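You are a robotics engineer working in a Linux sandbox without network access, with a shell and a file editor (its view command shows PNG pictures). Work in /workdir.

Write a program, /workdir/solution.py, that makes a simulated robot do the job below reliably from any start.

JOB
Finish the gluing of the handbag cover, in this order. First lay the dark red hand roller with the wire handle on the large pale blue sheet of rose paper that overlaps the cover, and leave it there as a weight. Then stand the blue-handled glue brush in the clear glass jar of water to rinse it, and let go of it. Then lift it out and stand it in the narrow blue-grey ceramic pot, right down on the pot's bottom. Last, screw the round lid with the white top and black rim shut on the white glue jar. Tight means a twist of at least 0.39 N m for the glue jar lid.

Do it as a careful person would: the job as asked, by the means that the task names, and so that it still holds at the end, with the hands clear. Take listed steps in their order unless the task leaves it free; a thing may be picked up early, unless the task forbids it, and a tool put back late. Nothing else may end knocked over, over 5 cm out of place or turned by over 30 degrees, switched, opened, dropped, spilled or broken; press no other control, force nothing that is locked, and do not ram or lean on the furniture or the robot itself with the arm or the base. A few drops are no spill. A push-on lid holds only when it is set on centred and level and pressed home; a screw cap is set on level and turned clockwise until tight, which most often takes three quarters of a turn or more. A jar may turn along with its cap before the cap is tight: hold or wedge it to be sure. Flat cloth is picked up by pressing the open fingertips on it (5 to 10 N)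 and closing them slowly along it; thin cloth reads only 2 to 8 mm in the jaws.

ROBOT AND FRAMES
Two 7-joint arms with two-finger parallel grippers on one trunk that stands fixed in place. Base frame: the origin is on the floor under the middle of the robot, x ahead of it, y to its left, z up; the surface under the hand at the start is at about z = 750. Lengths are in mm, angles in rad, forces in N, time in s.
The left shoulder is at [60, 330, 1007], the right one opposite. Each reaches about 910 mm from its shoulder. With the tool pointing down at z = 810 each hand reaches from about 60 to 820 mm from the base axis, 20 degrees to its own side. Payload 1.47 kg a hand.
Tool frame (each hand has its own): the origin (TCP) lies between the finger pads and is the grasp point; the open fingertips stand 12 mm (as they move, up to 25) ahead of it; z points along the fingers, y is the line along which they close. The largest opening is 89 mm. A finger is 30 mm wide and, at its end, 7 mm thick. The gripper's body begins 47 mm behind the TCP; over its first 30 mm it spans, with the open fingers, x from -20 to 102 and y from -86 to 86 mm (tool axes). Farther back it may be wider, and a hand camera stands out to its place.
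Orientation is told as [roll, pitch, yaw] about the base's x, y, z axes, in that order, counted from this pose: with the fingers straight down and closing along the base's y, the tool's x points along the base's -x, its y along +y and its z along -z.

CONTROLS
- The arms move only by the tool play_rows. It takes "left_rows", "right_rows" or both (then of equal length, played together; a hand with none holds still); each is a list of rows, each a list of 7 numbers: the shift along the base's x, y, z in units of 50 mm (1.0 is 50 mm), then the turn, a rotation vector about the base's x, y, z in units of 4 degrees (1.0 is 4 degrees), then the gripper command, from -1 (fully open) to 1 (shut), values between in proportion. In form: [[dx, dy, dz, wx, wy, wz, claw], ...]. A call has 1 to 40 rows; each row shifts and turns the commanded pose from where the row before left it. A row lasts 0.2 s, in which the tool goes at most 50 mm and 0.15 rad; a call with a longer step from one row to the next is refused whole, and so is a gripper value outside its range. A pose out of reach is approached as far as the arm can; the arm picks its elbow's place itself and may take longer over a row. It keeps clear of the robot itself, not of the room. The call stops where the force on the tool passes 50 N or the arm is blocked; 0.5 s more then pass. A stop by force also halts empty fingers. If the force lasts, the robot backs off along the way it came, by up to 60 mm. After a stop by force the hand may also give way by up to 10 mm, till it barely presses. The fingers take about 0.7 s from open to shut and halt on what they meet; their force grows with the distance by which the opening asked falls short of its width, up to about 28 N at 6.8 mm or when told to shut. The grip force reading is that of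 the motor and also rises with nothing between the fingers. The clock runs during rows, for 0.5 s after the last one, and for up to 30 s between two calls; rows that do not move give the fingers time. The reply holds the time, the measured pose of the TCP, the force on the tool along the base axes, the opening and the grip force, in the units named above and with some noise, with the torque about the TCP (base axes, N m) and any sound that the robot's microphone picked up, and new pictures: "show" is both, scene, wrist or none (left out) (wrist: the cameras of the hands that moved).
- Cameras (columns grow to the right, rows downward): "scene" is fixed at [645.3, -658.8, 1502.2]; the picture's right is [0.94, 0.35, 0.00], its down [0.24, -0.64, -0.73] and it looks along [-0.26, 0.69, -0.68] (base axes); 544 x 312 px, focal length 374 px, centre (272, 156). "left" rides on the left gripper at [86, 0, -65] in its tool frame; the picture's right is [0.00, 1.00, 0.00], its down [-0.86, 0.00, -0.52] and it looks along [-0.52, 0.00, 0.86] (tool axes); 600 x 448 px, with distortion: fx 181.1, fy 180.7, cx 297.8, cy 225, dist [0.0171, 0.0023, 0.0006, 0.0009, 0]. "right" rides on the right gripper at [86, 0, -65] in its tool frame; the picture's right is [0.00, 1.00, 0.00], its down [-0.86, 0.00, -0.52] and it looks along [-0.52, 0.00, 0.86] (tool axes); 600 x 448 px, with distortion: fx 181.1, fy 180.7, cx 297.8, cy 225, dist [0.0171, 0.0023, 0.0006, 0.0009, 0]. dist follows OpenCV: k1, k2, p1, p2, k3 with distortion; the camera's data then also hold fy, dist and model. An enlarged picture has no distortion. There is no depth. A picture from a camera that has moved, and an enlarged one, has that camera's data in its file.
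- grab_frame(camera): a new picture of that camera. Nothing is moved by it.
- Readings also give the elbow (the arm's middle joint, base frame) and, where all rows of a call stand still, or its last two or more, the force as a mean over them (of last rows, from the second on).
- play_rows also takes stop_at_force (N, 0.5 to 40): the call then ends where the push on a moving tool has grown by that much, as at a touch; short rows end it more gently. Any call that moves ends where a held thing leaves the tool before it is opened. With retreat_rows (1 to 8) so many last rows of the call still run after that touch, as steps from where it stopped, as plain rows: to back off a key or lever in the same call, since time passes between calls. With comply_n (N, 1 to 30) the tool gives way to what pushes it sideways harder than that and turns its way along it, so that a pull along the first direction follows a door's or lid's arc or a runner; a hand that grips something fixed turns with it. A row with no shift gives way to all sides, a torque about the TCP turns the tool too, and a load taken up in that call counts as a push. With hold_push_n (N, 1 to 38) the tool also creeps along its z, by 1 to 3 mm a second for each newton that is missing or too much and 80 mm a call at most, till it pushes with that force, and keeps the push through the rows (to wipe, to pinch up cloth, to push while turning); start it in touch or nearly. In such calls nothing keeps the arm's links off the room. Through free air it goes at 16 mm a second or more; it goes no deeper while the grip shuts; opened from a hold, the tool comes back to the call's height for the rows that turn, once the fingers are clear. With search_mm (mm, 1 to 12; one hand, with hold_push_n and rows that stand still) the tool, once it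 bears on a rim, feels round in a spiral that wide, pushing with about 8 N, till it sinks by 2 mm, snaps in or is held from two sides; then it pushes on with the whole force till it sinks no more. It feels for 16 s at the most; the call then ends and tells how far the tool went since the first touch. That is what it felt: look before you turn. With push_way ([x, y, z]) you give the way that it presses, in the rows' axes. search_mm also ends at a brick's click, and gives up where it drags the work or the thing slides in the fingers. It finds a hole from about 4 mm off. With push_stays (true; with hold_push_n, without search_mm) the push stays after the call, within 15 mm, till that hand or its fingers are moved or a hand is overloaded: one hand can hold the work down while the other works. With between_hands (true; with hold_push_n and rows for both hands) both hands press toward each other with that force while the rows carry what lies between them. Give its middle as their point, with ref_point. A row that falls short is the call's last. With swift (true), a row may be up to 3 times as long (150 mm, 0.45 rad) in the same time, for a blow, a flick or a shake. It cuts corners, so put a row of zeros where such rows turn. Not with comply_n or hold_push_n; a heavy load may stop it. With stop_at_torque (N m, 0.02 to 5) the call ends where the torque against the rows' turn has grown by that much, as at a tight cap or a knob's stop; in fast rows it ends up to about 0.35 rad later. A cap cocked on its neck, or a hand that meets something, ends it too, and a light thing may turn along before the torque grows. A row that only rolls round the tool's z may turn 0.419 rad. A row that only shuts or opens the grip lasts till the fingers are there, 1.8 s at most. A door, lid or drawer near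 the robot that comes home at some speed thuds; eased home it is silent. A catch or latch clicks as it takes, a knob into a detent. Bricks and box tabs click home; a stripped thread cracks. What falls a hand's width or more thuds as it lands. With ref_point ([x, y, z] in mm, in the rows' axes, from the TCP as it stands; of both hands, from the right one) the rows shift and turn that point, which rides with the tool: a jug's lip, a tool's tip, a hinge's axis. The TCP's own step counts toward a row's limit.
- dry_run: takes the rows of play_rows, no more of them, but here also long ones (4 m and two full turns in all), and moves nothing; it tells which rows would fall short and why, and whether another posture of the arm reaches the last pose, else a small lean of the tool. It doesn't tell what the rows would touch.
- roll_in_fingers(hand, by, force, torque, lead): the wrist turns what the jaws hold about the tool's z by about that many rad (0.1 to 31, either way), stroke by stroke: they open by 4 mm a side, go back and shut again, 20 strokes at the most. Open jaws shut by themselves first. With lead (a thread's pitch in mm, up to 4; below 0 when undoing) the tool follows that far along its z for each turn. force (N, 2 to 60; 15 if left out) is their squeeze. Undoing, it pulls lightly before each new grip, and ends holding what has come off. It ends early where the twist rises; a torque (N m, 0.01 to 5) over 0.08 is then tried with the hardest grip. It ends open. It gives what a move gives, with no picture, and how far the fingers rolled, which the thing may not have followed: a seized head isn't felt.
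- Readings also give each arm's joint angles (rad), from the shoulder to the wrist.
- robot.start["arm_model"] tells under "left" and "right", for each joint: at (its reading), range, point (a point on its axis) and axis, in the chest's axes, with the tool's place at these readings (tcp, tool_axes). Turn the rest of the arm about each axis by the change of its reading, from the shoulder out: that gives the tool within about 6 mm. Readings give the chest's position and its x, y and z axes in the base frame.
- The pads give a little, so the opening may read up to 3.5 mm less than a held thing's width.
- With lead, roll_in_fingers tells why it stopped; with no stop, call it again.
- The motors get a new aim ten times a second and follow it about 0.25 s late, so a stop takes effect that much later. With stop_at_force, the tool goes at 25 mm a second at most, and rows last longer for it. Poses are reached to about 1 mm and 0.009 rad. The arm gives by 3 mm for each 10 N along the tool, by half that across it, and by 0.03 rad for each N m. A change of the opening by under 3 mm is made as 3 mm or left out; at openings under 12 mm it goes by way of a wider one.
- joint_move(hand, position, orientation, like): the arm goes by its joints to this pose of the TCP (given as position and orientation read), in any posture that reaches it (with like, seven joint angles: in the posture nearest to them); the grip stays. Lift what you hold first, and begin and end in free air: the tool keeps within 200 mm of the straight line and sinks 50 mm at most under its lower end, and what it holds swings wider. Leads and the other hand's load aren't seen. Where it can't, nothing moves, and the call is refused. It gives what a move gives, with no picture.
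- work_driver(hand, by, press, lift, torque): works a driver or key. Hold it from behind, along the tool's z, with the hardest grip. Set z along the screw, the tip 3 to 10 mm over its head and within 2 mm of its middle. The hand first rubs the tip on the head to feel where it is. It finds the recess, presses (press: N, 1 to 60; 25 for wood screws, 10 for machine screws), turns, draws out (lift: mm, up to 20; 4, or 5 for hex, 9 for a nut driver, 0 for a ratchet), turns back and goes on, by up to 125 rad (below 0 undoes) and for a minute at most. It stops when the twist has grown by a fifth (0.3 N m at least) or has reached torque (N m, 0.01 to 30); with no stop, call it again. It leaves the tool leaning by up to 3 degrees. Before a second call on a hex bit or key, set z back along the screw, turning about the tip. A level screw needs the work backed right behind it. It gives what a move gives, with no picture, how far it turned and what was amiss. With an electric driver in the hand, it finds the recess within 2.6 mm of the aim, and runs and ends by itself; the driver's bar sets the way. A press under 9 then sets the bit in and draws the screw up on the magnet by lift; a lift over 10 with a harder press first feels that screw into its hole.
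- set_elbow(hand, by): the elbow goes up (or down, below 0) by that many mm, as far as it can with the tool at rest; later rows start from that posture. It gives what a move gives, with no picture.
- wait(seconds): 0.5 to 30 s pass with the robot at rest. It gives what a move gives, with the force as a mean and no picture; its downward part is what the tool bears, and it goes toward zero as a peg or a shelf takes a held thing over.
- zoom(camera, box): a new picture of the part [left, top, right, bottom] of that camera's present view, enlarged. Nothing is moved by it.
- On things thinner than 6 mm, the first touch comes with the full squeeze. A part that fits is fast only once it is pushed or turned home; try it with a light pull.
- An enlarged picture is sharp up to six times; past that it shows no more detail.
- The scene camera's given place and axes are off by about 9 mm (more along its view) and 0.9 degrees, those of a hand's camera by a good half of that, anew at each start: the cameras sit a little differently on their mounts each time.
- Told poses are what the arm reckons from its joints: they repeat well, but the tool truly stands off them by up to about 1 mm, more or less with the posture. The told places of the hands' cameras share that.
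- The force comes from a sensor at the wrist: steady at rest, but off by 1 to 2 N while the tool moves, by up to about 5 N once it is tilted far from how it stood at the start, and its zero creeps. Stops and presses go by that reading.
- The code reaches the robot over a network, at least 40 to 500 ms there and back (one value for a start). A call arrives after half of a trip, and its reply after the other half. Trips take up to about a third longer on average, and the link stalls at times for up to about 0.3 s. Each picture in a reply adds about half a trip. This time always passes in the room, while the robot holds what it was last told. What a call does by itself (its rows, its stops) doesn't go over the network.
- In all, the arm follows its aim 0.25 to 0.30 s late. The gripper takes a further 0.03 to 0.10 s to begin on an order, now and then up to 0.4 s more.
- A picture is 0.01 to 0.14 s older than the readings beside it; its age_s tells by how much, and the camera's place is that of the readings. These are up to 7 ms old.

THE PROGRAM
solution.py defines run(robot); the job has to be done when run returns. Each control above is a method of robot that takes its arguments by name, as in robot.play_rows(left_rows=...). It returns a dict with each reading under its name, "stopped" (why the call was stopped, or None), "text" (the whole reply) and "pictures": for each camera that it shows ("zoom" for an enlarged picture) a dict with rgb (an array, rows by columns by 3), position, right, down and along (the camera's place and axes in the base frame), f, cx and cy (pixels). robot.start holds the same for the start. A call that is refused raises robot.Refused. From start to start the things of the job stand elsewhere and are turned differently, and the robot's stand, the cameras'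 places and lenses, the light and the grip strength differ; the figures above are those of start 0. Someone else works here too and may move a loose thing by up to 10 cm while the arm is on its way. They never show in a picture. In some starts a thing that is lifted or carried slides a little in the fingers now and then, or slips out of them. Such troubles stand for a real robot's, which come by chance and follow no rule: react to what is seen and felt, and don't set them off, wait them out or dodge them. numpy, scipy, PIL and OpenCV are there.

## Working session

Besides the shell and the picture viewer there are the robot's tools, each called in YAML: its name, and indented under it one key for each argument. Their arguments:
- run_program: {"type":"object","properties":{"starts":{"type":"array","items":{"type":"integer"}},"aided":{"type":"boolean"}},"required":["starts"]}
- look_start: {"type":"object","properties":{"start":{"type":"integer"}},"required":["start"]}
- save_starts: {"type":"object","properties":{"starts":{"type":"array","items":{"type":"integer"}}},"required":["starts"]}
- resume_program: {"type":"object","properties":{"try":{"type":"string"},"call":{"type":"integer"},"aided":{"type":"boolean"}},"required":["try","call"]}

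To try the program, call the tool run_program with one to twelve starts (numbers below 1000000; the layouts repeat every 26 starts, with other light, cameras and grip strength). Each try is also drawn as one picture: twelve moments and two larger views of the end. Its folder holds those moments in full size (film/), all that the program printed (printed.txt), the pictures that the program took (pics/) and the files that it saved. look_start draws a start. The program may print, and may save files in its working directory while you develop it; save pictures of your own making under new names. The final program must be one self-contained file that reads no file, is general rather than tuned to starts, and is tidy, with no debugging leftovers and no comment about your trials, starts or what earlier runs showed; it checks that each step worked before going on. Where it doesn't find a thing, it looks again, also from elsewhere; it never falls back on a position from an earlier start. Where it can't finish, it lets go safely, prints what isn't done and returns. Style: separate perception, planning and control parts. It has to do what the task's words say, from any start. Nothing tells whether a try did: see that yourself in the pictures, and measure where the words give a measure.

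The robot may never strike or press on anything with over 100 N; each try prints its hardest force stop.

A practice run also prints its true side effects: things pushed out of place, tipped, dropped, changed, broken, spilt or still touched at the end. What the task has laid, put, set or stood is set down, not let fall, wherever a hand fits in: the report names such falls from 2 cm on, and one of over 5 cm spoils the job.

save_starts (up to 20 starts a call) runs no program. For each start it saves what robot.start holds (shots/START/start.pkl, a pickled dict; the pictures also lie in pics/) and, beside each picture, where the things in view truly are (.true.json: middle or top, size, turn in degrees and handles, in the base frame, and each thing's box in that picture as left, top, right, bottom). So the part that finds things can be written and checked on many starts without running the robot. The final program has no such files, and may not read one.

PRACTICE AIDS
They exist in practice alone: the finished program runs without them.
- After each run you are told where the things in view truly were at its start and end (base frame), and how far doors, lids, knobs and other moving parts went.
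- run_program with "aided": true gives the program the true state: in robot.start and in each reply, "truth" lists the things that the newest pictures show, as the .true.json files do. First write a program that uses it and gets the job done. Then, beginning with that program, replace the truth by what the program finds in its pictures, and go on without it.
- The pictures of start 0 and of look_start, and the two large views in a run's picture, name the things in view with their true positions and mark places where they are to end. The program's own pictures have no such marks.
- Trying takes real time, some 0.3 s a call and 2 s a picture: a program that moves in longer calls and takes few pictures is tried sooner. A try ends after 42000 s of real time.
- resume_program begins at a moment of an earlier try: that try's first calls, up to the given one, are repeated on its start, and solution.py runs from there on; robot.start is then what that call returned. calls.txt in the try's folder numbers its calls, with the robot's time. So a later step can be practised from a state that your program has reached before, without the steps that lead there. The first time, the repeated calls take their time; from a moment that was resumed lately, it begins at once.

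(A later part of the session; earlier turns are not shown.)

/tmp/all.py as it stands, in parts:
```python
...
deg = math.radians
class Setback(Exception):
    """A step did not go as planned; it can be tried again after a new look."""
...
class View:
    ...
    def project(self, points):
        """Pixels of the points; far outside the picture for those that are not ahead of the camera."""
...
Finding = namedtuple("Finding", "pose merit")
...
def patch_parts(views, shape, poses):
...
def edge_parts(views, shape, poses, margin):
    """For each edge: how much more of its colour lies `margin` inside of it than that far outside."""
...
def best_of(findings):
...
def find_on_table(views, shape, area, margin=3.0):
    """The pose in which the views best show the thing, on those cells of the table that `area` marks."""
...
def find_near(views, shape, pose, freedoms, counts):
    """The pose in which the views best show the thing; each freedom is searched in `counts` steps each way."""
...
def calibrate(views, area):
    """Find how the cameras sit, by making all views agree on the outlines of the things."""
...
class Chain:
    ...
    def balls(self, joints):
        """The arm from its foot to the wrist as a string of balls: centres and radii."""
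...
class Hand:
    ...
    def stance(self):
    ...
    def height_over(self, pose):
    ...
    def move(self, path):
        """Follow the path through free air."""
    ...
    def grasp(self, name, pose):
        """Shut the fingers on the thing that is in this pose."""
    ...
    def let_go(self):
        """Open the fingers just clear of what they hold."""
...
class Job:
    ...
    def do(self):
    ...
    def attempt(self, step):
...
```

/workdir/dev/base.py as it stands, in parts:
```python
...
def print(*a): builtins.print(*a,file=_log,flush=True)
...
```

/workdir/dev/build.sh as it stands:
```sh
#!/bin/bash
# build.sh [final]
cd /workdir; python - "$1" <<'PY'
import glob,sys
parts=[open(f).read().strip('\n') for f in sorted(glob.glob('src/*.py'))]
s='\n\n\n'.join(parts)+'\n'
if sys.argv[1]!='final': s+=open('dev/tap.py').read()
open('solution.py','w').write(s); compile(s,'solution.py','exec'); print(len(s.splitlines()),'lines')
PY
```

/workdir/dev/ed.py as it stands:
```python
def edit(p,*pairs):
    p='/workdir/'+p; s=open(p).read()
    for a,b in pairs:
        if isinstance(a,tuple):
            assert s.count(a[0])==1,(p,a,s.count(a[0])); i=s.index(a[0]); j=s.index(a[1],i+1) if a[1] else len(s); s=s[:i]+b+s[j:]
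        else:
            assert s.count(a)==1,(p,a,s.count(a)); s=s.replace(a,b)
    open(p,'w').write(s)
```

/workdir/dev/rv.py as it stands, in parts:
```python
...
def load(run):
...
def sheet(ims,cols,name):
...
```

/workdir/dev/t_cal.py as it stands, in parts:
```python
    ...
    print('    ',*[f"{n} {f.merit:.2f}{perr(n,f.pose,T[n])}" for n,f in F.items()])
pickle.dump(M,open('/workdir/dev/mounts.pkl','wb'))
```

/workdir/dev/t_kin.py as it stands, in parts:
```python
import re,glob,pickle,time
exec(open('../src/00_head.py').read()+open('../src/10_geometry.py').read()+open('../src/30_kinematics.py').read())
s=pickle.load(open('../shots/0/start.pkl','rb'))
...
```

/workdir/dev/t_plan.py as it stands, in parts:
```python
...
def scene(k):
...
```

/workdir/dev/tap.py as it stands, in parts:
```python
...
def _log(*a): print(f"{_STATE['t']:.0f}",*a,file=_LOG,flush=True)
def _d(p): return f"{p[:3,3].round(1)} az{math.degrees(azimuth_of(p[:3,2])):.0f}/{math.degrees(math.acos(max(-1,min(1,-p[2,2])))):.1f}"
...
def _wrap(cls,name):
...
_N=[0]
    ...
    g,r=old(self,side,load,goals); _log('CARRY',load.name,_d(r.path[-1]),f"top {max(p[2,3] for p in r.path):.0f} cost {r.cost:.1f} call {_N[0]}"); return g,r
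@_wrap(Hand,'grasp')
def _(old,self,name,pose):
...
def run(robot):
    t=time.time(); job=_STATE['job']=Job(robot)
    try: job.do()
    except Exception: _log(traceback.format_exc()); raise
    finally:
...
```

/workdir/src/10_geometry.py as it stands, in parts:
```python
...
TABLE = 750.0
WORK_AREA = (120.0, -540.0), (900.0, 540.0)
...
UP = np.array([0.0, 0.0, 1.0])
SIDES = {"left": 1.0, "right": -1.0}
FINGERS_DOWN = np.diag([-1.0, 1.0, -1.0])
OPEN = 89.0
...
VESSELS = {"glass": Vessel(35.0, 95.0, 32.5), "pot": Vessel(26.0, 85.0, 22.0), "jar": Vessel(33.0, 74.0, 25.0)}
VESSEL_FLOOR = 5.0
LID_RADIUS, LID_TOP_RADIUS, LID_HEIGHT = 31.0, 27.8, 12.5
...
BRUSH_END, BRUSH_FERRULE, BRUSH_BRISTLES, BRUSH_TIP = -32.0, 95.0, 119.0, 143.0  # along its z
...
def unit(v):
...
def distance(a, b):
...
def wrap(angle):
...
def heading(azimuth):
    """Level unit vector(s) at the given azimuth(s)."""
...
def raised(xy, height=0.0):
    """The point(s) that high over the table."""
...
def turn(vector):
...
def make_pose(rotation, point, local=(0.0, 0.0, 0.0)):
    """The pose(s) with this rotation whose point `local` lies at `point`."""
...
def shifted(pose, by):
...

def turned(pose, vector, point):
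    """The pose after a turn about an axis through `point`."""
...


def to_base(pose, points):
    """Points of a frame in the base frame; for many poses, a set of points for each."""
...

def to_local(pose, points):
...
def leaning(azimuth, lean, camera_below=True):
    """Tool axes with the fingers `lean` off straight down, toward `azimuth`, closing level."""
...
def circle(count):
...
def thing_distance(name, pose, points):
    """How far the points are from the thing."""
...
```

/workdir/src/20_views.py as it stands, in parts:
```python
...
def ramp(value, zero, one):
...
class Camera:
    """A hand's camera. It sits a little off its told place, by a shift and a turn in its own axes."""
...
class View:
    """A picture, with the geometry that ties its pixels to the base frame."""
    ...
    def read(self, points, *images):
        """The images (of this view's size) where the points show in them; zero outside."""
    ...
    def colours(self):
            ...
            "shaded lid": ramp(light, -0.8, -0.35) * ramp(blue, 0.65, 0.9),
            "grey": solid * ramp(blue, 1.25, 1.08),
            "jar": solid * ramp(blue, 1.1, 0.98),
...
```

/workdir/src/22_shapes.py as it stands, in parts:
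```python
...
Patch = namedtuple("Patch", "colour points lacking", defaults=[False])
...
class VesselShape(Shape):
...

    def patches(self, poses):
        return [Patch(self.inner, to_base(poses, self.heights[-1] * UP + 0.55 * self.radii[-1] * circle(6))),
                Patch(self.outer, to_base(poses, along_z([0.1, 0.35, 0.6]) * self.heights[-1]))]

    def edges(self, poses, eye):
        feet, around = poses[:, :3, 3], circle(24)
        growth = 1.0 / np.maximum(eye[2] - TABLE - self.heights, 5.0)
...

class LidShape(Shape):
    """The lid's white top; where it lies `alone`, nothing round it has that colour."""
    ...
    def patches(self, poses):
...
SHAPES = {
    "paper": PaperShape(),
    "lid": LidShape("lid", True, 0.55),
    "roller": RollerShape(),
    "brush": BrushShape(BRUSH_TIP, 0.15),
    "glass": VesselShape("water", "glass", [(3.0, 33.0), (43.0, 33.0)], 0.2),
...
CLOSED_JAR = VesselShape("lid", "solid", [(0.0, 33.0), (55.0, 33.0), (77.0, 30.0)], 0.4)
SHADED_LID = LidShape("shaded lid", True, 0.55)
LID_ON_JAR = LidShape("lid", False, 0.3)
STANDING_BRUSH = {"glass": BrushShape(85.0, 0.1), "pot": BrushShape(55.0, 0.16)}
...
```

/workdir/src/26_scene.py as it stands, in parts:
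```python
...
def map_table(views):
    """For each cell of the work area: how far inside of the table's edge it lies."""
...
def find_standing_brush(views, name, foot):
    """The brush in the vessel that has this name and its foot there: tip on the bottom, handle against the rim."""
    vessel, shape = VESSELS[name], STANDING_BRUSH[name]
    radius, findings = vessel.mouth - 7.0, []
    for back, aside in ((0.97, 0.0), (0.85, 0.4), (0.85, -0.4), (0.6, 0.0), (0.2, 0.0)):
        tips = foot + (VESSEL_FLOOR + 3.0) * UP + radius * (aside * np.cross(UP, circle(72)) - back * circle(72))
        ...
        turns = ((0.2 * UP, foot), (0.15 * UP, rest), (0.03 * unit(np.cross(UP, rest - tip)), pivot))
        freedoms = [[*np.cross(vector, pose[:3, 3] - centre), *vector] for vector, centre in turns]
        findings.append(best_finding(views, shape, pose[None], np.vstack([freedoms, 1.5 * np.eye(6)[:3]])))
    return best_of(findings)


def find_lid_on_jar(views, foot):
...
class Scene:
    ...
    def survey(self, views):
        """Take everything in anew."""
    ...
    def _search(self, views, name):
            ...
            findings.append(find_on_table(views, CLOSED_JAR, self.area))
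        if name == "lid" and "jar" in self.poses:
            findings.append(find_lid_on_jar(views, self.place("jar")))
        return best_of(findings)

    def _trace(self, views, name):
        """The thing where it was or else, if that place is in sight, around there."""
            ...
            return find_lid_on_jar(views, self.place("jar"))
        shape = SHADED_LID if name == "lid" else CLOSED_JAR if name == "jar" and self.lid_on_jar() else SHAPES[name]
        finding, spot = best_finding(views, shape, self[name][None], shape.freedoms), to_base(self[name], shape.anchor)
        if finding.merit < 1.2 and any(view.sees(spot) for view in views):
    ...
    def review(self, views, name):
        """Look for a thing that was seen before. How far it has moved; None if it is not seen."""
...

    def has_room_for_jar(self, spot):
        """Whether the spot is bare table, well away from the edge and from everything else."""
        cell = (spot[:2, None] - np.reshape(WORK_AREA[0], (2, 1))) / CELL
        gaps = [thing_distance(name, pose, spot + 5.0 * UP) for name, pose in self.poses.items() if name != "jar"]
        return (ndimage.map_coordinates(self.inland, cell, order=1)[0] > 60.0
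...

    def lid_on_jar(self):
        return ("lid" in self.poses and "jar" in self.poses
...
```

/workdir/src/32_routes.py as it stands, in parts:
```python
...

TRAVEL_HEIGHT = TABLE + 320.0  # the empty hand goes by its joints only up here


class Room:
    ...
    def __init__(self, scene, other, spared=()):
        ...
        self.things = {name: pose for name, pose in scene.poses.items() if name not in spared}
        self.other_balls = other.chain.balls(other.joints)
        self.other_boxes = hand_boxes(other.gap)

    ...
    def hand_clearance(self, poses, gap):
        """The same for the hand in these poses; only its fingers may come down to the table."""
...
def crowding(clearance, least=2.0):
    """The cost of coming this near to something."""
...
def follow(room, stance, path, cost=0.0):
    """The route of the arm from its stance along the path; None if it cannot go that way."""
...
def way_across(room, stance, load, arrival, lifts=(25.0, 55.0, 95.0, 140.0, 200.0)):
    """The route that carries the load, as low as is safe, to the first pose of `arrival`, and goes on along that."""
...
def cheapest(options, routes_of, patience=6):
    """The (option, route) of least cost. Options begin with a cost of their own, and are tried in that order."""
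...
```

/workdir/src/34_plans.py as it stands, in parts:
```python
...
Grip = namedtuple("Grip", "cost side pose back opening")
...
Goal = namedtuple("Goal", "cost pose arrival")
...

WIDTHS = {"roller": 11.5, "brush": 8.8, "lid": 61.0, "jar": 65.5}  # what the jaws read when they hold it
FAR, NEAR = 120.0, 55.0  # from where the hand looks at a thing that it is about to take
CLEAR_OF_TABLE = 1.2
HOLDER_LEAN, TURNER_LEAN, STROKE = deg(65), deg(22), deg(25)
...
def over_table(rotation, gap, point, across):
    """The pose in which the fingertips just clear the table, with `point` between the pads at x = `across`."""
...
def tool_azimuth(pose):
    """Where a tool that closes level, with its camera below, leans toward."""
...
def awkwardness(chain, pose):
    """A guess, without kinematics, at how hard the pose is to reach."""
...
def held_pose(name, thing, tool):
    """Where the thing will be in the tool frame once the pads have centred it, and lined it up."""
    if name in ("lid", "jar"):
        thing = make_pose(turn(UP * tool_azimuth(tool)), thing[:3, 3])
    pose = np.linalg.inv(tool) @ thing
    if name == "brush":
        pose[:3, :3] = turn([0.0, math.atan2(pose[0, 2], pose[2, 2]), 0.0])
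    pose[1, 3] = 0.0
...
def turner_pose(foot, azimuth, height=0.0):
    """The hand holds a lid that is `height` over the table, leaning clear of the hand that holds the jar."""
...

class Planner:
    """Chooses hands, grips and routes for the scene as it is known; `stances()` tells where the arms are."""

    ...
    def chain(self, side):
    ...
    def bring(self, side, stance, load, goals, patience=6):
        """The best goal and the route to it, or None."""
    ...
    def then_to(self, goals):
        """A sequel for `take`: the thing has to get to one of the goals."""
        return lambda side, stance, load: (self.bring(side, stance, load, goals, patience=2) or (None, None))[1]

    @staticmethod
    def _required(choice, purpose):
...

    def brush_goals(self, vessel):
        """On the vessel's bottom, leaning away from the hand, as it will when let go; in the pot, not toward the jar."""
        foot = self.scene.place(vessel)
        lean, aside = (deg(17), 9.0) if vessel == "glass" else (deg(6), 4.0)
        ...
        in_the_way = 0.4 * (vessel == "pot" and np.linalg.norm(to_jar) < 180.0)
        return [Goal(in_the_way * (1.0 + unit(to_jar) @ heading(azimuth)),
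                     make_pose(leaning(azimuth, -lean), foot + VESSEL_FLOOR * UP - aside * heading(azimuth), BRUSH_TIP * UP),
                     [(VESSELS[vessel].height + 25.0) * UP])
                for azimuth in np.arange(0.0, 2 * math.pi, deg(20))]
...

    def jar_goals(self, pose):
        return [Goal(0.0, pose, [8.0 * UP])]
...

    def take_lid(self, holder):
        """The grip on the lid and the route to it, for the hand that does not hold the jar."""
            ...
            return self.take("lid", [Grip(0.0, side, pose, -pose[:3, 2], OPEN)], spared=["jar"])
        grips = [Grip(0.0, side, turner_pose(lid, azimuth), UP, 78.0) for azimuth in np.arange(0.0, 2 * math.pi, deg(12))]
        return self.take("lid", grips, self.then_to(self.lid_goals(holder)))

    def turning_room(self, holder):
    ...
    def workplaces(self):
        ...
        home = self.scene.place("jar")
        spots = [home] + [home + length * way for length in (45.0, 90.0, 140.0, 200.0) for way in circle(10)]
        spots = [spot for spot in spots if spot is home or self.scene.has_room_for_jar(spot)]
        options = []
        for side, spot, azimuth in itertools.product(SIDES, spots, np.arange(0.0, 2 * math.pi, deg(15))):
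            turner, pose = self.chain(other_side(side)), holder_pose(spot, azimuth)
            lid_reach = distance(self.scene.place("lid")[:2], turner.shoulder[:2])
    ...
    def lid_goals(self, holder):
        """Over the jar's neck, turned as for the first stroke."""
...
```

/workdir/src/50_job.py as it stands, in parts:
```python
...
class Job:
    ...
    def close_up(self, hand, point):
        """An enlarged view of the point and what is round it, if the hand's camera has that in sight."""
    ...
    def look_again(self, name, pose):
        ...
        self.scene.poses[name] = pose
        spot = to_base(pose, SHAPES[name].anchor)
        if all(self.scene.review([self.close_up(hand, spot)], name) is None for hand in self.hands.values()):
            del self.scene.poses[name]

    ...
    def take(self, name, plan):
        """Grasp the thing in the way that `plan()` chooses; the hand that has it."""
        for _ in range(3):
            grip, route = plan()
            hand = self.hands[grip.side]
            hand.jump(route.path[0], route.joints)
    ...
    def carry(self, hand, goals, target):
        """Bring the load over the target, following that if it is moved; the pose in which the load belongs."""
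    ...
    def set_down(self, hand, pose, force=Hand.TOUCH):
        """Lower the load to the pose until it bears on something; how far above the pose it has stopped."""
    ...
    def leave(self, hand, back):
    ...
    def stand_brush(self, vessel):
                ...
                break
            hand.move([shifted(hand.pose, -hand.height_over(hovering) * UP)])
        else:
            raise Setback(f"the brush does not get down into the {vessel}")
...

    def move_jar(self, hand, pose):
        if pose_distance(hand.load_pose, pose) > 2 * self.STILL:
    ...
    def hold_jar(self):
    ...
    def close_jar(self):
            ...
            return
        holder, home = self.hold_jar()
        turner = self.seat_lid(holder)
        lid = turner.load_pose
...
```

View /workdir/v/rv.png

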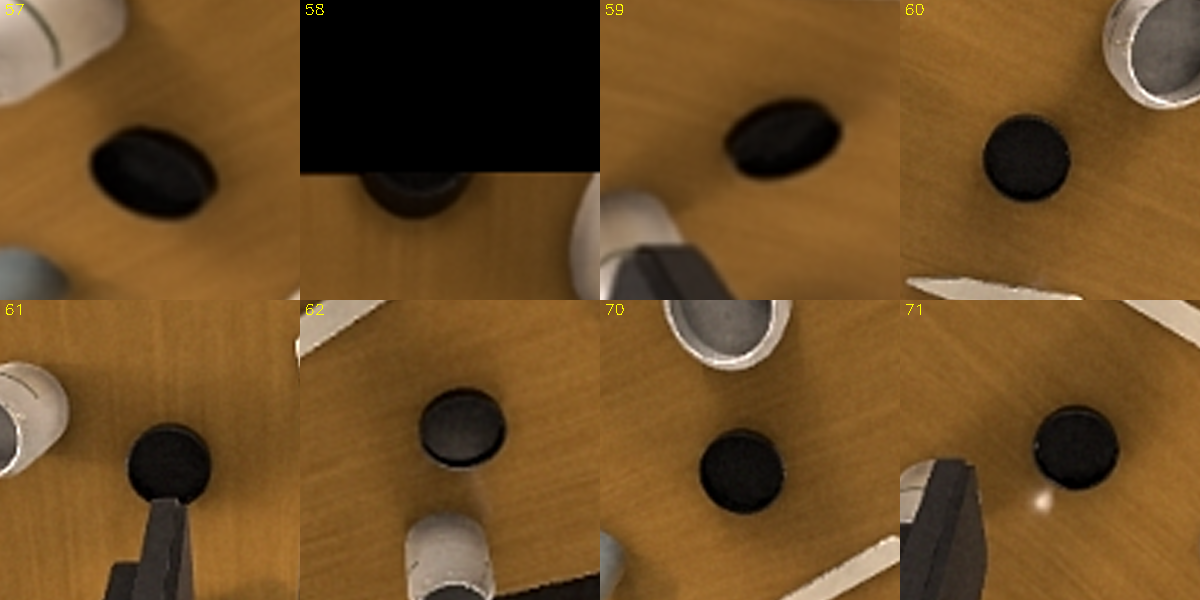

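```bash
cd /workdir; python - <<'PY'
import sys; sys.path.insert(0,'dev')
from ed import edit
edit('src/10_geometry.py',
(('def turned(pose, vector, point):','def to_base('),'''def twist_about(pose, vector, point):
    """The twist that gives the pose a small turn about an axis through `point`."""
    return [*np.cross(vector, pose[:3, 3] - point), *vector]


'''))
edit('src/20_views.py',
('''            "grey": solid''','''            "black": solid * ramp(light, -0.1, -0.6),
            "grey": solid'''))
edit('src/22_shapes.py',
('''class LidShape(Shape):''','''class OverturnedLidShape(VesselShape):
    """The lid on its back, which is black all over."""

    lying, anchor = FINGERS_DOWN, LID_HEIGHT * UP

    def __init__(self, convincing):
        super().__init__("black", "black", [(0.0, LID_RADIUS), (LID_HEIGHT, LID_RADIUS)], convincing)

    def edges(self, poses, eye):
        return super().edges(poses @ make_pose(self.lying, self.anchor), eye)


class LidShape(Shape):'''),
('''LID_ON_JAR = ''','''OVERTURNED_LID = OverturnedLidShape(0.55)
LID_ON_JAR = '''))
edit('src/26_scene.py',
('''    """The brush in the vessel that has this name and its foot there: tip on the bottom, handle against the rim."""
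    vessel, shape = VESSELS[name], STANDING_BRUSH[name]
    radius, findings = vessel.mouth - 7.0, []
''','''    """The brush on the bottom of the vessel that has its foot there: against the rim or, less likely, standing free."""
    vessel, shape = VESSELS[name], STANDING_BRUSH[name]
    upright = make_pose(FINGERS_DOWN, foot + VESSEL_FLOOR * UP, BRUSH_TIP * UP)
    tilts = [twist_about(upright, vector, foot) for vector in np.diag([0.12, 0.12, 0.0])[:2]]
    free = find_near(views, shape, upright, np.vstack([tilts, np.diag([9.0, 9.0, 1.5, 0.0, 0.0, 0.0])[:3]]), (3, 3, 1, 1, 0))
    radius, findings = vessel.mouth - 7.0, [Finding(free.pose, 0.7 * free.merit)]
'''),
('''[[*np.cross(vector, pose[:3, 3] - centre), *vector] for vector, centre in turns]''','''[twist_about(pose, vector, centre) for vector, centre in turns]'''),
('''        if name == "lid" and "jar" in self.poses:
            findings.append(find_lid_on_jar(views, self.place("jar")))
''','''        if name == "lid" and "jar" in self.poses:
            findings.append(find_lid_on_jar(views, self.place("jar")))
        if name == "lid" and best_of(findings).merit < 1.0:
            findings.append(find_on_table(views, OVERTURNED_LID, self.area))
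'''),
('''        shape = SHADED_LID if name == "lid" else CLOSED_JAR if name == "jar" and self.lid_on_jar() else SHAPES[name]
''','''        shape = self._shape(name)
'''),
('''    def _trace(self, views, name):''','''    def _shape(self, name):
        """How the thing looks in its present state, with a hand near."""
        if name == "lid":
            return OVERTURNED_LID if self.lid_overturned() else SHADED_LID
        return CLOSED_JAR if name == "jar" and self.lid_on_jar() else SHAPES[name]

    def _trace(self, views, name):'''),
('''    def has_room_for_jar(self, spot):
        """Whether the spot is bare table, well away from the edge and from everything else."""''','''    def has_room(self, name, spot):
        """Whether the spot is bare table, well away from the edge and from everything but this thing."""'''),
('''[thing_distance(name, pose, spot + 5.0 * UP) for name, pose in self.poses.items() if name != "jar"]''','''[thing_distance(other, pose, spot + 5.0 * UP) for other, pose in self.poses.items() if other != name]'''),
('''    def lid_on_jar(self):''','''    def lid_overturned(self):
        return self["lid"][2, 2] < 0.0

    def lid_on_jar(self):'''))
edit('src/32_routes.py',
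('''        self.other_balls = other.chain.balls(other.joints)
''','''        self.other_balls = other.chain.balls(other.joints) + [0.0, 0.0, 0.0, ARMS_APART]
'''),
('''TRAVEL_HEIGHT = TABLE + 320.0  # the empty hand goes by its joints only up here
''','''TRAVEL_HEIGHT = TABLE + 320.0  # the empty hand goes by its joints only up here
ARMS_APART = 30.0  # the robot does not let an arm come nearer to the other one
'''))
edit('src/34_plans.py',
('''    if name in ("lid", "jar"):
        thing = make_pose(turn(UP * tool_azimuth(tool)), thing[:3, 3])
    pose = np.linalg.inv(tool) @ thing
    if name == "brush":
''','''    pose = np.linalg.inv(tool) @ thing
    if name != "roller":
'''),
('''
WIDTHS = {''','''# A place to turn the lid over: the tool's pose with the lid on its rim, and its paths to a new grip and from there on.
Overturn = namedtuple("Overturn", "cost on_rim regrip onward")

WIDTHS = {'''),
('''class Planner:
''','''def overturn(chain, spot, azimuth, load):
    """Two quarter turns about the line between the fingers, with the lid standing on its rim at the spot in between."""
    def swing(first, last, height):
        return [make_pose(leaning(azimuth, lean), raised(spot, height), middle) for lean in np.linspace(first, last, 7)]

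    lean, quarter = deg(-50), math.pi / 2
    flat = over_table(leaning(azimuth, lean), WIDTHS["lid"], raised(spot, LID_HEIGHT / 2), -11.0)
    middle = to_local(flat, raised(spot, LID_HEIGHT / 2))
    on_rim = make_pose(leaning(azimuth, TURNER_LEAN - quarter), raised(spot, LID_RADIUS), to_base(load.pose, LID_HEIGHT / 2 * UP))
    regrip = swing(TURNER_LEAN - quarter, lean + quarter, LID_RADIUS)
    cost = awkwardness(chain, on_rim) + awkwardness(chain, regrip[-1]) + distance(spot[:2], np.mean(WORK_AREA, 0)) / 400.0
    return Overturn(cost, on_rim, regrip, [*swing(lean + quarter, lean, LID_RADIUS + 8.0), flat])


class Planner:
'''),
('''        spots = [home] + [home + length * way for length in (45.0, 90.0, 140.0, 200.0) for way in circle(10)]
        spots = [spot for spot in spots if spot is home or self.scene.has_room_for_jar(spot)]
        options = []
        for side, spot, azimuth in itertools.product(SIDES, spots, np.arange(0.0, 2 * math.pi, deg(15))):
''','''        options = []
        for side, spot, azimuth in itertools.product(SIDES, [home, *self.free_spots("jar")], np.arange(0.0, 2 * math.pi, deg(15))):
'''),
('''    def jar_goals(self, pose):''','''    def free_spots(self, name):
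        """Places around the thing at which there is room for it."""
        spots = [raised(self.scene.place(name) + length * way) for length in (45.0, 90.0, 140.0, 200.0) for way in circle(10)]
        return [spot for spot in spots if self.scene.has_room(name, spot)]

    def jar_goals(self, pose):'''),
('''        grips = [Grip(0.0, side, turner_pose(lid, azimuth), UP, 78.0) for azimuth in np.arange(0.0, 2 * math.pi, deg(12))]
        return self.take("lid", grips, self.then_to(self.lid_goals(holder)))
''','''        return self.take("lid", self.lid_grips(side), self.then_to(self.lid_goals(holder)))

    def overturning(self, side, stance, load, patience=6):
        """The best place for this hand to turn the lid over and the route to it, or None."""
        room = self.room(side, "lid")

        def routes_of(place):
            path = [place.on_rim, *place.regrip, *place.onward]
            cost = crowding(room.hand_clearance(np.array(path), OPEN))
            route = cost < math.inf and way_across(room, stance, load, [shifted(place.on_rim, 30.0 * UP), place.on_rim])
            then = route and follow(room, route.end, path, cost)
            return [then and route._replace(cost=route.cost + then.cost)]

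        places = [overturn(stance.chain, spot, azimuth, load)
                  for spot in self.free_spots("lid") for azimuth in np.arange(0.0, 2 * math.pi, deg(30))]
        return cheapest(places, routes_of, patience)

    def take_overturned_lid(self):
        return self.take("lid", self.lid_grips("left") + self.lid_grips("right"),
                         lambda *held: route_of(self.overturning(*held, patience=2)))

    def turn_over(self, side, load):
        return self._required(self.overturning(side, self.stances()[side], load), "to turn the lid over")
'''),
('''    def take_lid(self, holder):''','''    def lid_grips(self, side):
        return [Grip(0.0, side, turner_pose(self.scene.place("lid"), azimuth), UP, 78.0)
                for azimuth in np.arange(0.0, 2 * math.pi, deg(12))]

    def take_lid(self, holder):'''),
('''        return lambda side, stance, load: (self.bring(side, stance, load, goals, patience=2) or (None, None))[1]
''','''        return lambda *held: route_of(self.bring(*held, goals, patience=2))
'''),
('''    def brush_goals(self, vessel):
        """On the vessel's bottom, leaning away from the hand, as it will when let go; in the pot, not toward the jar."""
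''','''    def brush_goals(self, vessel, failed=()):
        """On the vessel's bottom, leaning away from the hand, as it will when let go.

        In the pot it should not lean toward the jar, and nowhere as in the poses that have `failed`."""
'''),
('''        return [Goal(in_the_way * (1.0 + unit(to_jar) @ heading(azimuth)),
''','''        return [Goal(in_the_way * (1.0 + unit(to_jar) @ heading(azimuth))
                     + sum(2.0 for pose in failed if abs(wrap(tool_azimuth(pose) - azimuth)) < deg(30)),
'''))
edit('src/32_routes.py',('''    return best
'''+'','''    return best
''')) if 0 else None
open('src/32_routes.py','a').write('''

def route_of(choice):
    return choice and choice[1]
''')
edit('src/50_job.py',
('''        for _ in range(3):
            pose = self.carry(hand, lambda: self.planner.brush_goals(vessel), vessel)
''','''        failed = []
        for _ in range(3):
            pose = self.carry(hand, lambda: self.planner.brush_goals(vessel, failed), vessel)
'''),
('''            hand.move([shifted(hand.pose, -hand.height_over(hovering) * UP)])
''','''            failed.append(pose)
            hand.move([shifted(hand.pose, -hand.height_over(hovering) * UP)])
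'''),
('''    def move_jar(self, hand, pose):''','''    def turn_lid_over(self):
        """Set the overturned lid right way up. Halfway it stands on its rim, fenced in by the open fingers."""
        hand = self.take("lid", self.planner.take_overturned_lid)
        place, route = self.planner.turn_over(hand.side, hand.load)
        hand.move(route.path[:-1])
        self.set_down(hand, place.on_rim @ hand.load.pose)
        hand.move([place.on_rim])
        lid = hand.load_pose
        hand.let_go()
        hand.move(place.regrip)
        hand.grasp("lid", lid)
        hand.move(place.onward[:-1])
        self.set_down(hand, place.onward[-1] @ hand.load.pose)
        self.leave(hand, UP)
        self.survey()
        if self.scene.lid_overturned():
            raise Setback("the lid still lies on its back")

    def move_jar(self, hand, pose):'''),
('''        holder, home = self.hold_jar()
''','''        if self.scene.lid_overturned():
            self.turn_lid_over()
        holder, home = self.hold_jar()
'''),
('''        spot = to_base(pose, SHAPES[name].anchor)
        if all(self.scene.review([self.close_up(hand, spot)], name) is None for hand in self.hands.values()):
''','''        spot = to_base(pose, SHAPES[name].anchor)
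        if self.scene.review([self.close_up(hand, spot) for hand in self.hands.values()], name) is None:
'''))
PY
grep -n "turned(" src/*.py; cat > dev/t_ov.py <<'PY'
# false merits of the overturned lid in logged surveys
from rv import *
import re, multiprocessing as mp
def one(run):
    R=pickle.load(open(run+'/views.pkl','rb')); out=[]
    idx=[int(m) for m in re.findall(r'survey v (\d+)',open(run+'/log.txt').read())]
    C={s:Camera() for s in SIDES}
    for a in idx[:1]+idx[3:]:
        V=[View(r['pic'],C[r['side']],r['tool'],r['gap']) for r in R[a:a+6]]; area=map_table(V)>10; calibrate(V,area)
        f=find_on_table(V,OVERTURNED_LID,area); out.append((f.merit,os.path.basename(run),a,f.pose[:3,3].round(1)))
    return out
if __name__=='__main__':
    runs=[d for p in sys.argv[1:] for d in sorted(glob.glob(f'/workdir/runs/{p}*')) if os.path.exists(d+'/views.pkl')]
    with mp.Pool(2) as P: res=sum(P.map(one,runs,1),[])
    for r in sorted(res,key=lambda r:-r[0])[:10]: print(r)
PY
cd dev; OMP_NUM_THREADS=1 python t_ov.py 013 012
```

```text
src/26_scene.py:127:            return OVERTURNED_LID if self.lid_overturned() else SHADED_LID
src/26_scene.py:199:    def lid_overturned(self):
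src/50_job.py:268:        if self.scene.lid_overturned():
src/50_job.py:313:        if self.scene.lid_overturned():
(np.float64(0.9218407184141822), '013_start2604', 67, array([ 416.3, -204.4,  762.5]))
(np.float64(0.9200597189050437), '013_start2604', 85, array([ 416.6, -205.6,  762.5]))
(np.float64(0.8737816540218658), '013_start2604', 73, array([ 415.7, -204.8,  762.5]))
(np.float64(0.830707910472158), '013_start520000', 61, array([726. , 338.5, 762.5]))
(np.float64(0.8060184048787402), '013_start2604', 57, array([ 414.2, -207.6,  762.5]))
(np.float64(0.7633241474955449), '012_start37', 143, array([727.2, 337. , 762.5]))
(np.float64(0.7590844408518008), '012_start37', 94, array([727.2, 337.5, 762.5]))
(np.float64(0.7465733672220249), '013_start2604', 79, array([ 416.3, -203.6,  762.5]))
(np.float64(0.73983363708209), '013_start999997', 61, array([727.6, 336.6, 762.5]))
(np.float64(0.7318509490678942), '013_start26003', 61, array([725.6, 337.5, 762.5]))
```

```bash
cd /workdir/dev; cat > /tmp/a.py <<'PY'
import sys; sys.path.insert(0,'/workdir/dev')
from rv import *
ims=[]
for run,a in (('013_start2604',57),('013_start2604',79),('013_start520000',61)):
    V=load(run)[a:a+6]; area=map_table(V)>10
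    f=find_on_table(V,OVERTURNED_LID,area); p=f.pose[None]
    print(f.merit,np.array(patch_parts(V,OVERTURNED_LID,p)+edge_parts(V,OVERTURNED_LID,p,3.0))[...,0].round(2).tolist())
    for v in V:
        b=f.pose[:3,3]; c=v.project(b); g=v.focal[0]*70/distance(v.eye,b)
        M=np.array([[100/g,0,100-c[0]*100/g],[0,100/g,100-c[1]*100/g]])
        im=cv2.warpAffine(v.rgb.astype(np.uint8),M,(200,200),flags=cv2.INTER_CUBIC)
        for e in OVERTURNED_LID.edges(p,v.eye):
            for x in v.project(e.points[0]): cv2.circle(im,tuple(np.round(M@[*x,1]).astype(int)),1,(255,0,0),-1)
        ims.append(im)
sheet(ims,6,'rv')
PY
python /tmp/a.py
```

```text
0.7981697645481225 [[0.97, 2.05], [0.97, 2.04], [0.47, 2.04]]
0.7353617187268682 [[0.96, 2.18], [0.96, 2.04], [0.44, 2.16]]
0.8392810787796487 [[0.94, 0.68], [0.86, 0.41], [0.57, 0.81]]
```

View /workdir/v/rv.png

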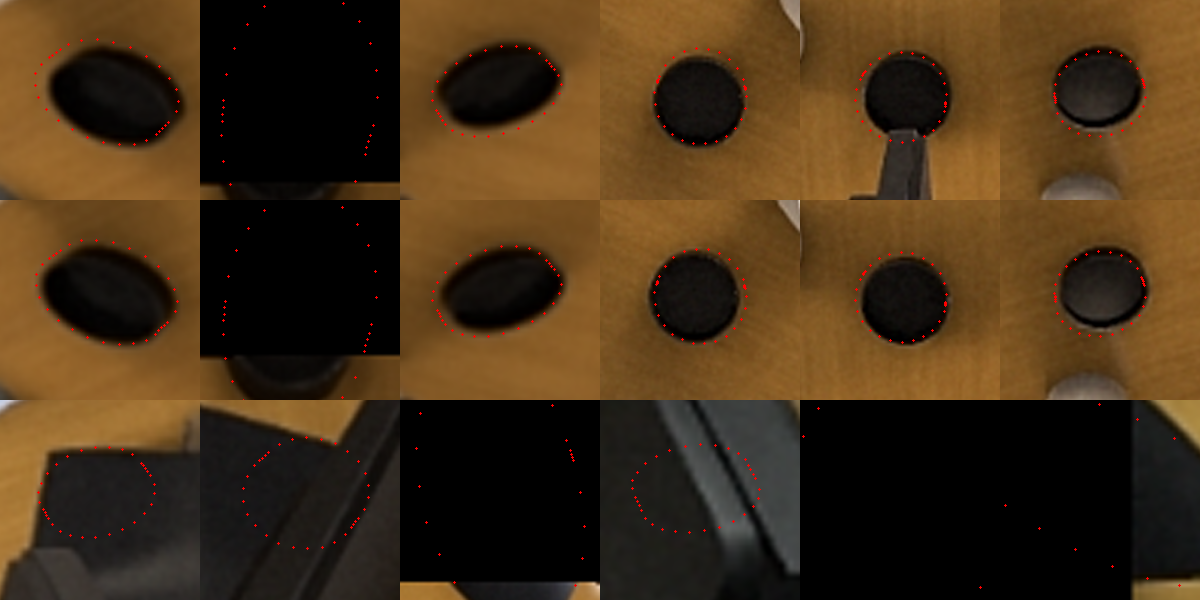

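```bash
cd /workdir; python - <<'PY'
import sys; sys.path.insert(0,'dev')
from ed import edit
edit('src/20_views.py',
('''"black": solid * ramp(light, -0.1, -0.6),''','''"black": np.maximum(ramp(light, -0.5, -0.9), solid * ramp(light, -0.1, -0.5)),'''))
edit('src/22_shapes.py',
('''    def edges(self, poses, eye):
        return super().edges(poses @''','''    def patches(self, poses):
        around = Patch("black", to_base(poses, self.anchor / 2 + 1.45 * LID_RADIUS * circle(12)), lacking=True)
        return [Patch("black", to_base(poses, 0.7 * LID_RADIUS * circle(8))), around, around]

    def edges(self, poses, eye):
        return super().edges(poses @'''),('OverturnedLidShape(0.55)','OverturnedLidShape(0.35)'))
PY
cd dev; python /tmp/a.py; OMP_NUM_THREADS=1 python t_ov.py 013 012
```

```text
2.288332771879274 [[0.98, 1.93], [0.99, 2.14], [0.99, 2.14], [0.83, 2.04]]
2.6980650010943 [[0.99, 2.09], [0.99, 2.21], [0.99, 2.21], [0.97, 2.16]]
0.7118503978573594 [[0.95, 0.62], [0.69, 0.82], [0.69, 0.82], [0.55, 0.81]]
(np.float64(2.6875390569969095), '013_start2604', 79, array([ 418.4, -207.4,  762.5]))
(np.float64(2.6079981703730075), '013_start2604', 73, array([ 418.3, -207.2,  762.5]))
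(np.float64(2.5701144704653607), '013_start2604', 85, array([ 418.1, -206.7,  762.5]))
(np.float64(2.562536385062206), '013_start2604', 67, array([ 418.1, -207.5,  762.5]))
(np.float64(2.265010072965965), '013_start2604', 57, array([ 417. , -209.6,  762.5]))
(np.float64(0.8186939524963065), '013_start520000', 61, array([723.2, 332. , 762.5]))
(np.float64(0.5537509573437496), '013_start26003', 61, array([725.6, 337.5, 762.5]))
(np.float64(0.5287323788212295), '012_start37', 143, array([726.3, 334.9, 762.5]))
(np.float64(0.5061691855788305), '012_start37', 94, array([726.2, 335.1, 762.5]))
(np.float64(0.4620191157256976), '013_start999997', 61, array([727.6, 336.4, 762.5]))
```

```bash
cd /workdir; sed -i 's/OverturnedLidShape(0.35)/OverturnedLidShape(0.45)/' src/22_shapes.py; python - <<'PY'
import sys; sys.path.insert(0,'dev')
from ed import edit
edit('dev/tap.py',('''    try: job.do()
''','''    try:
        if robot.start['t']>250:
            job.placed|={'roller','brush'}; print(job.attempt(job.close_jar) and job.attempt(job.check_all))
        else: job.do()
'''),('''@_wrap(Hand,'grasp')''','''@_wrap(Planner,'turn_over')
def _(old,self,side,load):
    t=time.time(); g,r=old(self,side,load); _log('OVERTURN',_d(g.on_rim),f"cost {r.cost:.1f} call {_N[0]} ({time.time()-t:.0f}s)"); return g,r
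@_wrap(Hand,'grasp')'''))
PY
dev/build.sh; sed -n '146,160p' runs/013_start2604/calls.txt | tr '\n' ';'
```

```text
2127 lines
146 318.2 s play_rows;147 322.4 s play_rows;148 324.2 s play_rows;149 326.1 s play_rows;150 328.1 s joint_move;151 329.1 s play_rows;152 330.8 s play_rows;153 334.2 s play_rows;154 337.9 s joint_move;155 343.5 s joint_move;156 343.7 s grab_frame;157 346.3 s joint_move;158 346.5 s grab_frame;159 350.4 s joint_move;160 350.6 s grab_frame;
```

resume_program:
  try: "013_start2604"
  call: 155

```text
start 2604: the program ran to its end; ended at 1040 s after 292 calls; force stops 0; side effects: none; picture: runs/015_start2604/film.png
truly, at the start (base frame, mm): brayer middle [597.0, 10.0, 753.0], turned -78.0 degrees; rose paper middle [618.0, 247.0, 751.0], its own corners [[502.0, 303.0, 750.0], [527.0, 157.0, 750.0], [734.0, 192.0, 750.0], [709.0, 338.0, 751.0]], 100% lying open; glue brush middle [320.0, 3.0, 757.0], turned 0.0 degrees; rinse jar top [380.0, 205.0, 755.0], turned -51.0 degrees; brush pot top [445.0, -350.0, 755.0], turned -29.0 degrees; glue jar middle [313.0, -166.0, 787.0], turned -110.0 degrees; rinsing jar middle [380.0, 205.0, 797.0], turned -51.0 degrees; brush pot middle [445.0, -350.0, 792.0], turned -29.0 degrees; bone folder middle [535.0, -184.0, 753.0], turned -76.0 degrees; handbag cover middle [641.0, 275.0, 750.0], turned -80.0 degrees; brayer roller middle [647.0, 21.0, 761.0], turned to 0.0 degrees (shut 0.0, open 360.0); eraser middle [595.0, -305.0, 756.0], turned -20.0 degrees; ink dauber middle [630.0, -140.0, 783.0], turned -90.0 degrees; handbag cover spine middle [630.0, 338.0, 751.0], turned to -0.4 degrees (shut 90.0, open 0.0); rubber stamp middle [640.0, -225.0, 763.0], turned -78.0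 degrees; card tag middle [565.0, -385.0, 750.0], turned -84.0 degrees
truly, at the end (base frame, mm): brayer middle [604.0, 244.0, 754.0], turned -79.0 degrees; rose paper middle [618.0, 247.0, 751.0], its own corners [[502.0, 302.0, 750.0], [527.0, 157.0, 750.0], [734.0, 191.0, 750.0], [709.0, 337.0, 751.0]], 100% lying open; glue brush middle [453.0, -364.0, 841.0], turned 31.0 degrees; rinse jar top [380.0, 205.0, 755.0], turned -51.0 degrees; brush pot top [445.0, -350.0, 755.0], turned -29.0 degrees; glue jar middle [314.0, -164.0, 787.0], turned -108.0 degrees; brush pot middle [445.0, -350.0, 792.0], turned -29.0 degrees
truly, parts that move: brayer roller turns from 0 (shut) to 360 (open) degrees: 0 at the start, -6.7 to 0 on the way, -5.4 at the end; handbag cover spine turns from 90 (shut) to 0 (open) degrees: -0.4 at the start, -0.4 to -0.3 on the way, -0.3 at the end; handbag cover back panel turns from 90 (shut) to 0 (open) degrees: -7.8 at the start, -7.9 to -7.8 on the way, -7.9 at the end; green card leaf turns from 180 (shut) to 0 (open) degrees: 158 at the start, 158 to 158 on the way, 158 at the end; handbag cover flap turns from 90 (shut) to 0 (open) degrees: 90.3 at the start, 90.3 to 90.3 on the way, 90.3 at the end; handbag cover top strip turns from 90 (shut) to 0 (open) degrees: 97.9 at the start, 97.9 to 97.9 on the way, 97.9 at the end
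Setback: the fingers have missed the lid.
Setback: the fingers have missed the lid.
Setback: the fingers have missed the lid.
Setback: the lid has slipped out of the fingers.
True
```

```bash
cd /workdir; cut -c1-200 runs/015_start2604/log.txt | grep -v "survey" | head -70; grep survey runs/015_start2604/log.txt | sed 's/paper.*brush/ /'
```

```text
380 TAKE lid right [ 418.5 -206.9  775.9] az72/22.0 cost 7.3 call 15 (19s)
410  review lid v [6] moved 0.4 m1.69  
412  review lid v [7] moved 0.8 m2.07  
416  feel True off [ 0.1 -0.4 -3.4] F [-0.3 -0.3 -0.4]
418  grasp lid gap 61.6 F [-0.2 -0.2 -1. ] 27.4
418 OVERTURN [462.1  -8.  780.9] az-30/68.0 cost 4.6 call 24 (2s)
430  feel True off [-0.2 -0.1 -2.5] F [ 1.8 -0.5  0.3]
440  grasp lid gap 0.0 F [-1.8 -0.9  4.5] 21.9
440 SETBACK the fingers have missed the lid call 31
478 TAKE lid left [518.4 -16.2 775.9] az-12/22.0 cost 4.8 call 50 (12s)
503  review lid v [14] moved 3.8 m1.01  
504  review lid v [15] moved 2.5 m2.10  
509  feel True off [-0.4  0.4 -3.3] F [-0.4  0.3  1. ]
512  grasp lid gap 60.4 F [-0.4 -0.3  0.4] 27.6
512 OVERTURN [493.2  27.7 781.4] az-120/68.0 cost 4.2 call 59 (2s)
524  feel True off [-1.1 -0.4 -5.8] F [-0.3 -0.3  0.7]
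533  grasp lid gap 0.0 F [ 0.6 -0.3  1. ] 22.4
533 SETBACK the fingers have missed the lid call 66
570 TAKE lid left [468.9 -12.5 775.9] az-60/22.0 cost 4.8 call 84 (9s)
592  review lid v [22] moved 3.8 m2.04  
593  review lid v [23] moved 1.0 m2.01  
598  feel True off [ 0.3  0.  -3.5] F [-0.6  0.1  0.9]
600  grasp lid gap 61.6 F [-0.3  0.1  0.3] 27.6
600 OVERTURN [425.   60.8 780.8] az30/68.0 cost 4.3 call 93 (1s)
612  feel True off [ 0.5 -0.4 -6.3] F [ 0.4 -0.9  1.6]
621  grasp lid gap 0.0 F [ 0.6 -0.2  4. ] 17.0
621 SETBACK the fingers have missed the lid call 100
657 TAKE lid right [458.4 109.2 775.9] az84/22.0 cost 4.6 call 118 (13s)
680  review lid v [30] moved 5.1 m2.04  
682  review lid v [31] moved 0.9 m2.10  
686  feel True off [ 0.3  0.3 -3.3] F [ 0.   0.2 -0.4]
689  grasp lid gap 61.2 F [-0.7  0.5 -0.1] 27.6
689 OVERTURN [412.8  27.4 781.3] az-30/68.0 cost 4.2 call 127 (2s)
701  feel True off [-0.1  0.2 -3.4] F [ 2.3 -0.5  0.7]
710  grasp lid gap 61.2 F [-0.9  0.4 -1.1] 27.8
718  feel True off [-0.5  0.5 -1.8] F [ 1.6 -0.6  0.3]
755 TAKE jar left [ 305.6 -156.8  784.1] az-45/65.0 cost 0.5 call 155 (0s)
771  review jar v [38] moved 1.9 m2.30  
773  review jar v [39] moved 0.3 m2.32  
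776  feel False off [-0.6 -0.2  0. ] F [-0.4 -1.3  0. ]
779  grasp jar gap 66.0 F [-0.3 -0.9  0. ] 27.6
779  review jar v [40] moved 1.1 m2.31  
779 TAKE lid right [429.8  18.3 775.9] az96/22.0 cost 2.3 call 164 (2s)
788  review lid v [41] moved 1.2 m1.73  
789  review lid v [42] moved 0.3 m1.71  
794  feel True off [ 0.1  0.1 -3.3] F [-0.2  0.6 -0.1]
796  grasp lid gap 61.2 F [-0.3  0.4 -0.5] 27.8
796 CARRY lid [ 313.2 -164.7  863.5] az160/22.0 top 898 cost 2.1 call 173
798 STOP 174 stopped in row 6 (right hand): the held thing left the tool; the commanded pose is now the measured one
798  move failed [412.1 -34.5 847.2] az111/22.3 for [ 313.2 -164.7  863.5] az160/22.0 [0.66, 0.12, -0.09, 2.31, 0.61, 0.73, 1.31] [-0.3  0.5 -0.6]
798 SETBACK the lid has slipped out of the fingers call 174
805  feel False off [0.1 0.4 0.1] F [-0.5 -1.4 -0.1]
840 TAKE jar left [ 305.6 -156.6  784.1] az-45/65.0 cost 0.5 call 195 (0s)
854  review jar v [49] moved 2.0 m2.30  
856  review jar v [50] moved 0.1 m2.34  
859  feel False off [0.7 0.6 0.2] F [-0.6 -0.9 -0.1]
861  grasp jar gap 66.0 F [-0.2 -1.2  0. ] 28.1
861  review jar v [51] moved 1.1 m2.31  
861 TAKE lid right [424.    4.6 775.9] az96/22.0 cost 2.4 call 204 (3s)
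870  review lid v [52] moved 0.6 m1.70  
871  review lid v [53] moved 0.2 m1.68  
875  feel True off [-0.4  0.5 -3.2] F [-0.1  0.2  0.5]
878  grasp lid gap 61.2 F [-0.2  0.5 -0.6] 27.4
878 CARRY lid [ 315.4 -164.8  863.3] az160/21.6 top 898 cost 2.0 call 213
883  held lid v [54, 55] m3.08 shift [ 0.4  0.5 -0.9] turn [-0.   0.7 -0. ]  > 
887  feel True off [ 0.1 -0.6 -3.4] F [-0.1  0.6  0.3]
904  search [ 315.8 -165.3  817.6] > [ 315.5 -165.3  817.3]
918  stroke z841.6 gap61.2/66.0 F[-2.5  0.9  5.5] slack 0.02 other 0.08 12:0.06 25:0.03 37:0.00 50:0.03
932  stroke z840.0 gap61.2/66.0 F[0.3 2.9 3.7] slack 0.01 other 0.12 12:0.05 25:0.03 38:0.02 50:0.04
946  stroke z839.4 gap61.2/66.0 F[0.9 2.  2.9] slack 0.00 other 0.10 12:0.07 25:0.04 37:0.06 50:0.04
380 survey v 0   5.2[ 460. -377.  893.] lid 2.0[ 418. -207.  762.] 
478 survey v 8   4.2[ 460. -377.  893.] lid 1.9[518. -16. 762.] 
570 survey v 16   4.2[ 460. -377.  893.] lid 2.1[469. -12. 762.] 
657 survey v 24   3.8[ 460. -377.  893.] lid 1.1[458. 109. 762.] 
755 survey v 32   3.8[ 460. -377.  893.] lid 1.8[430.  18. 750.] 
840 survey v 43   3.5[ 460. -377.  894.] lid 1.8[424.   4. 750.] 
1040 survey v 56   4.3[ 460. -377.  893.] lid 2.5[ 314. -163.  813.] 
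```

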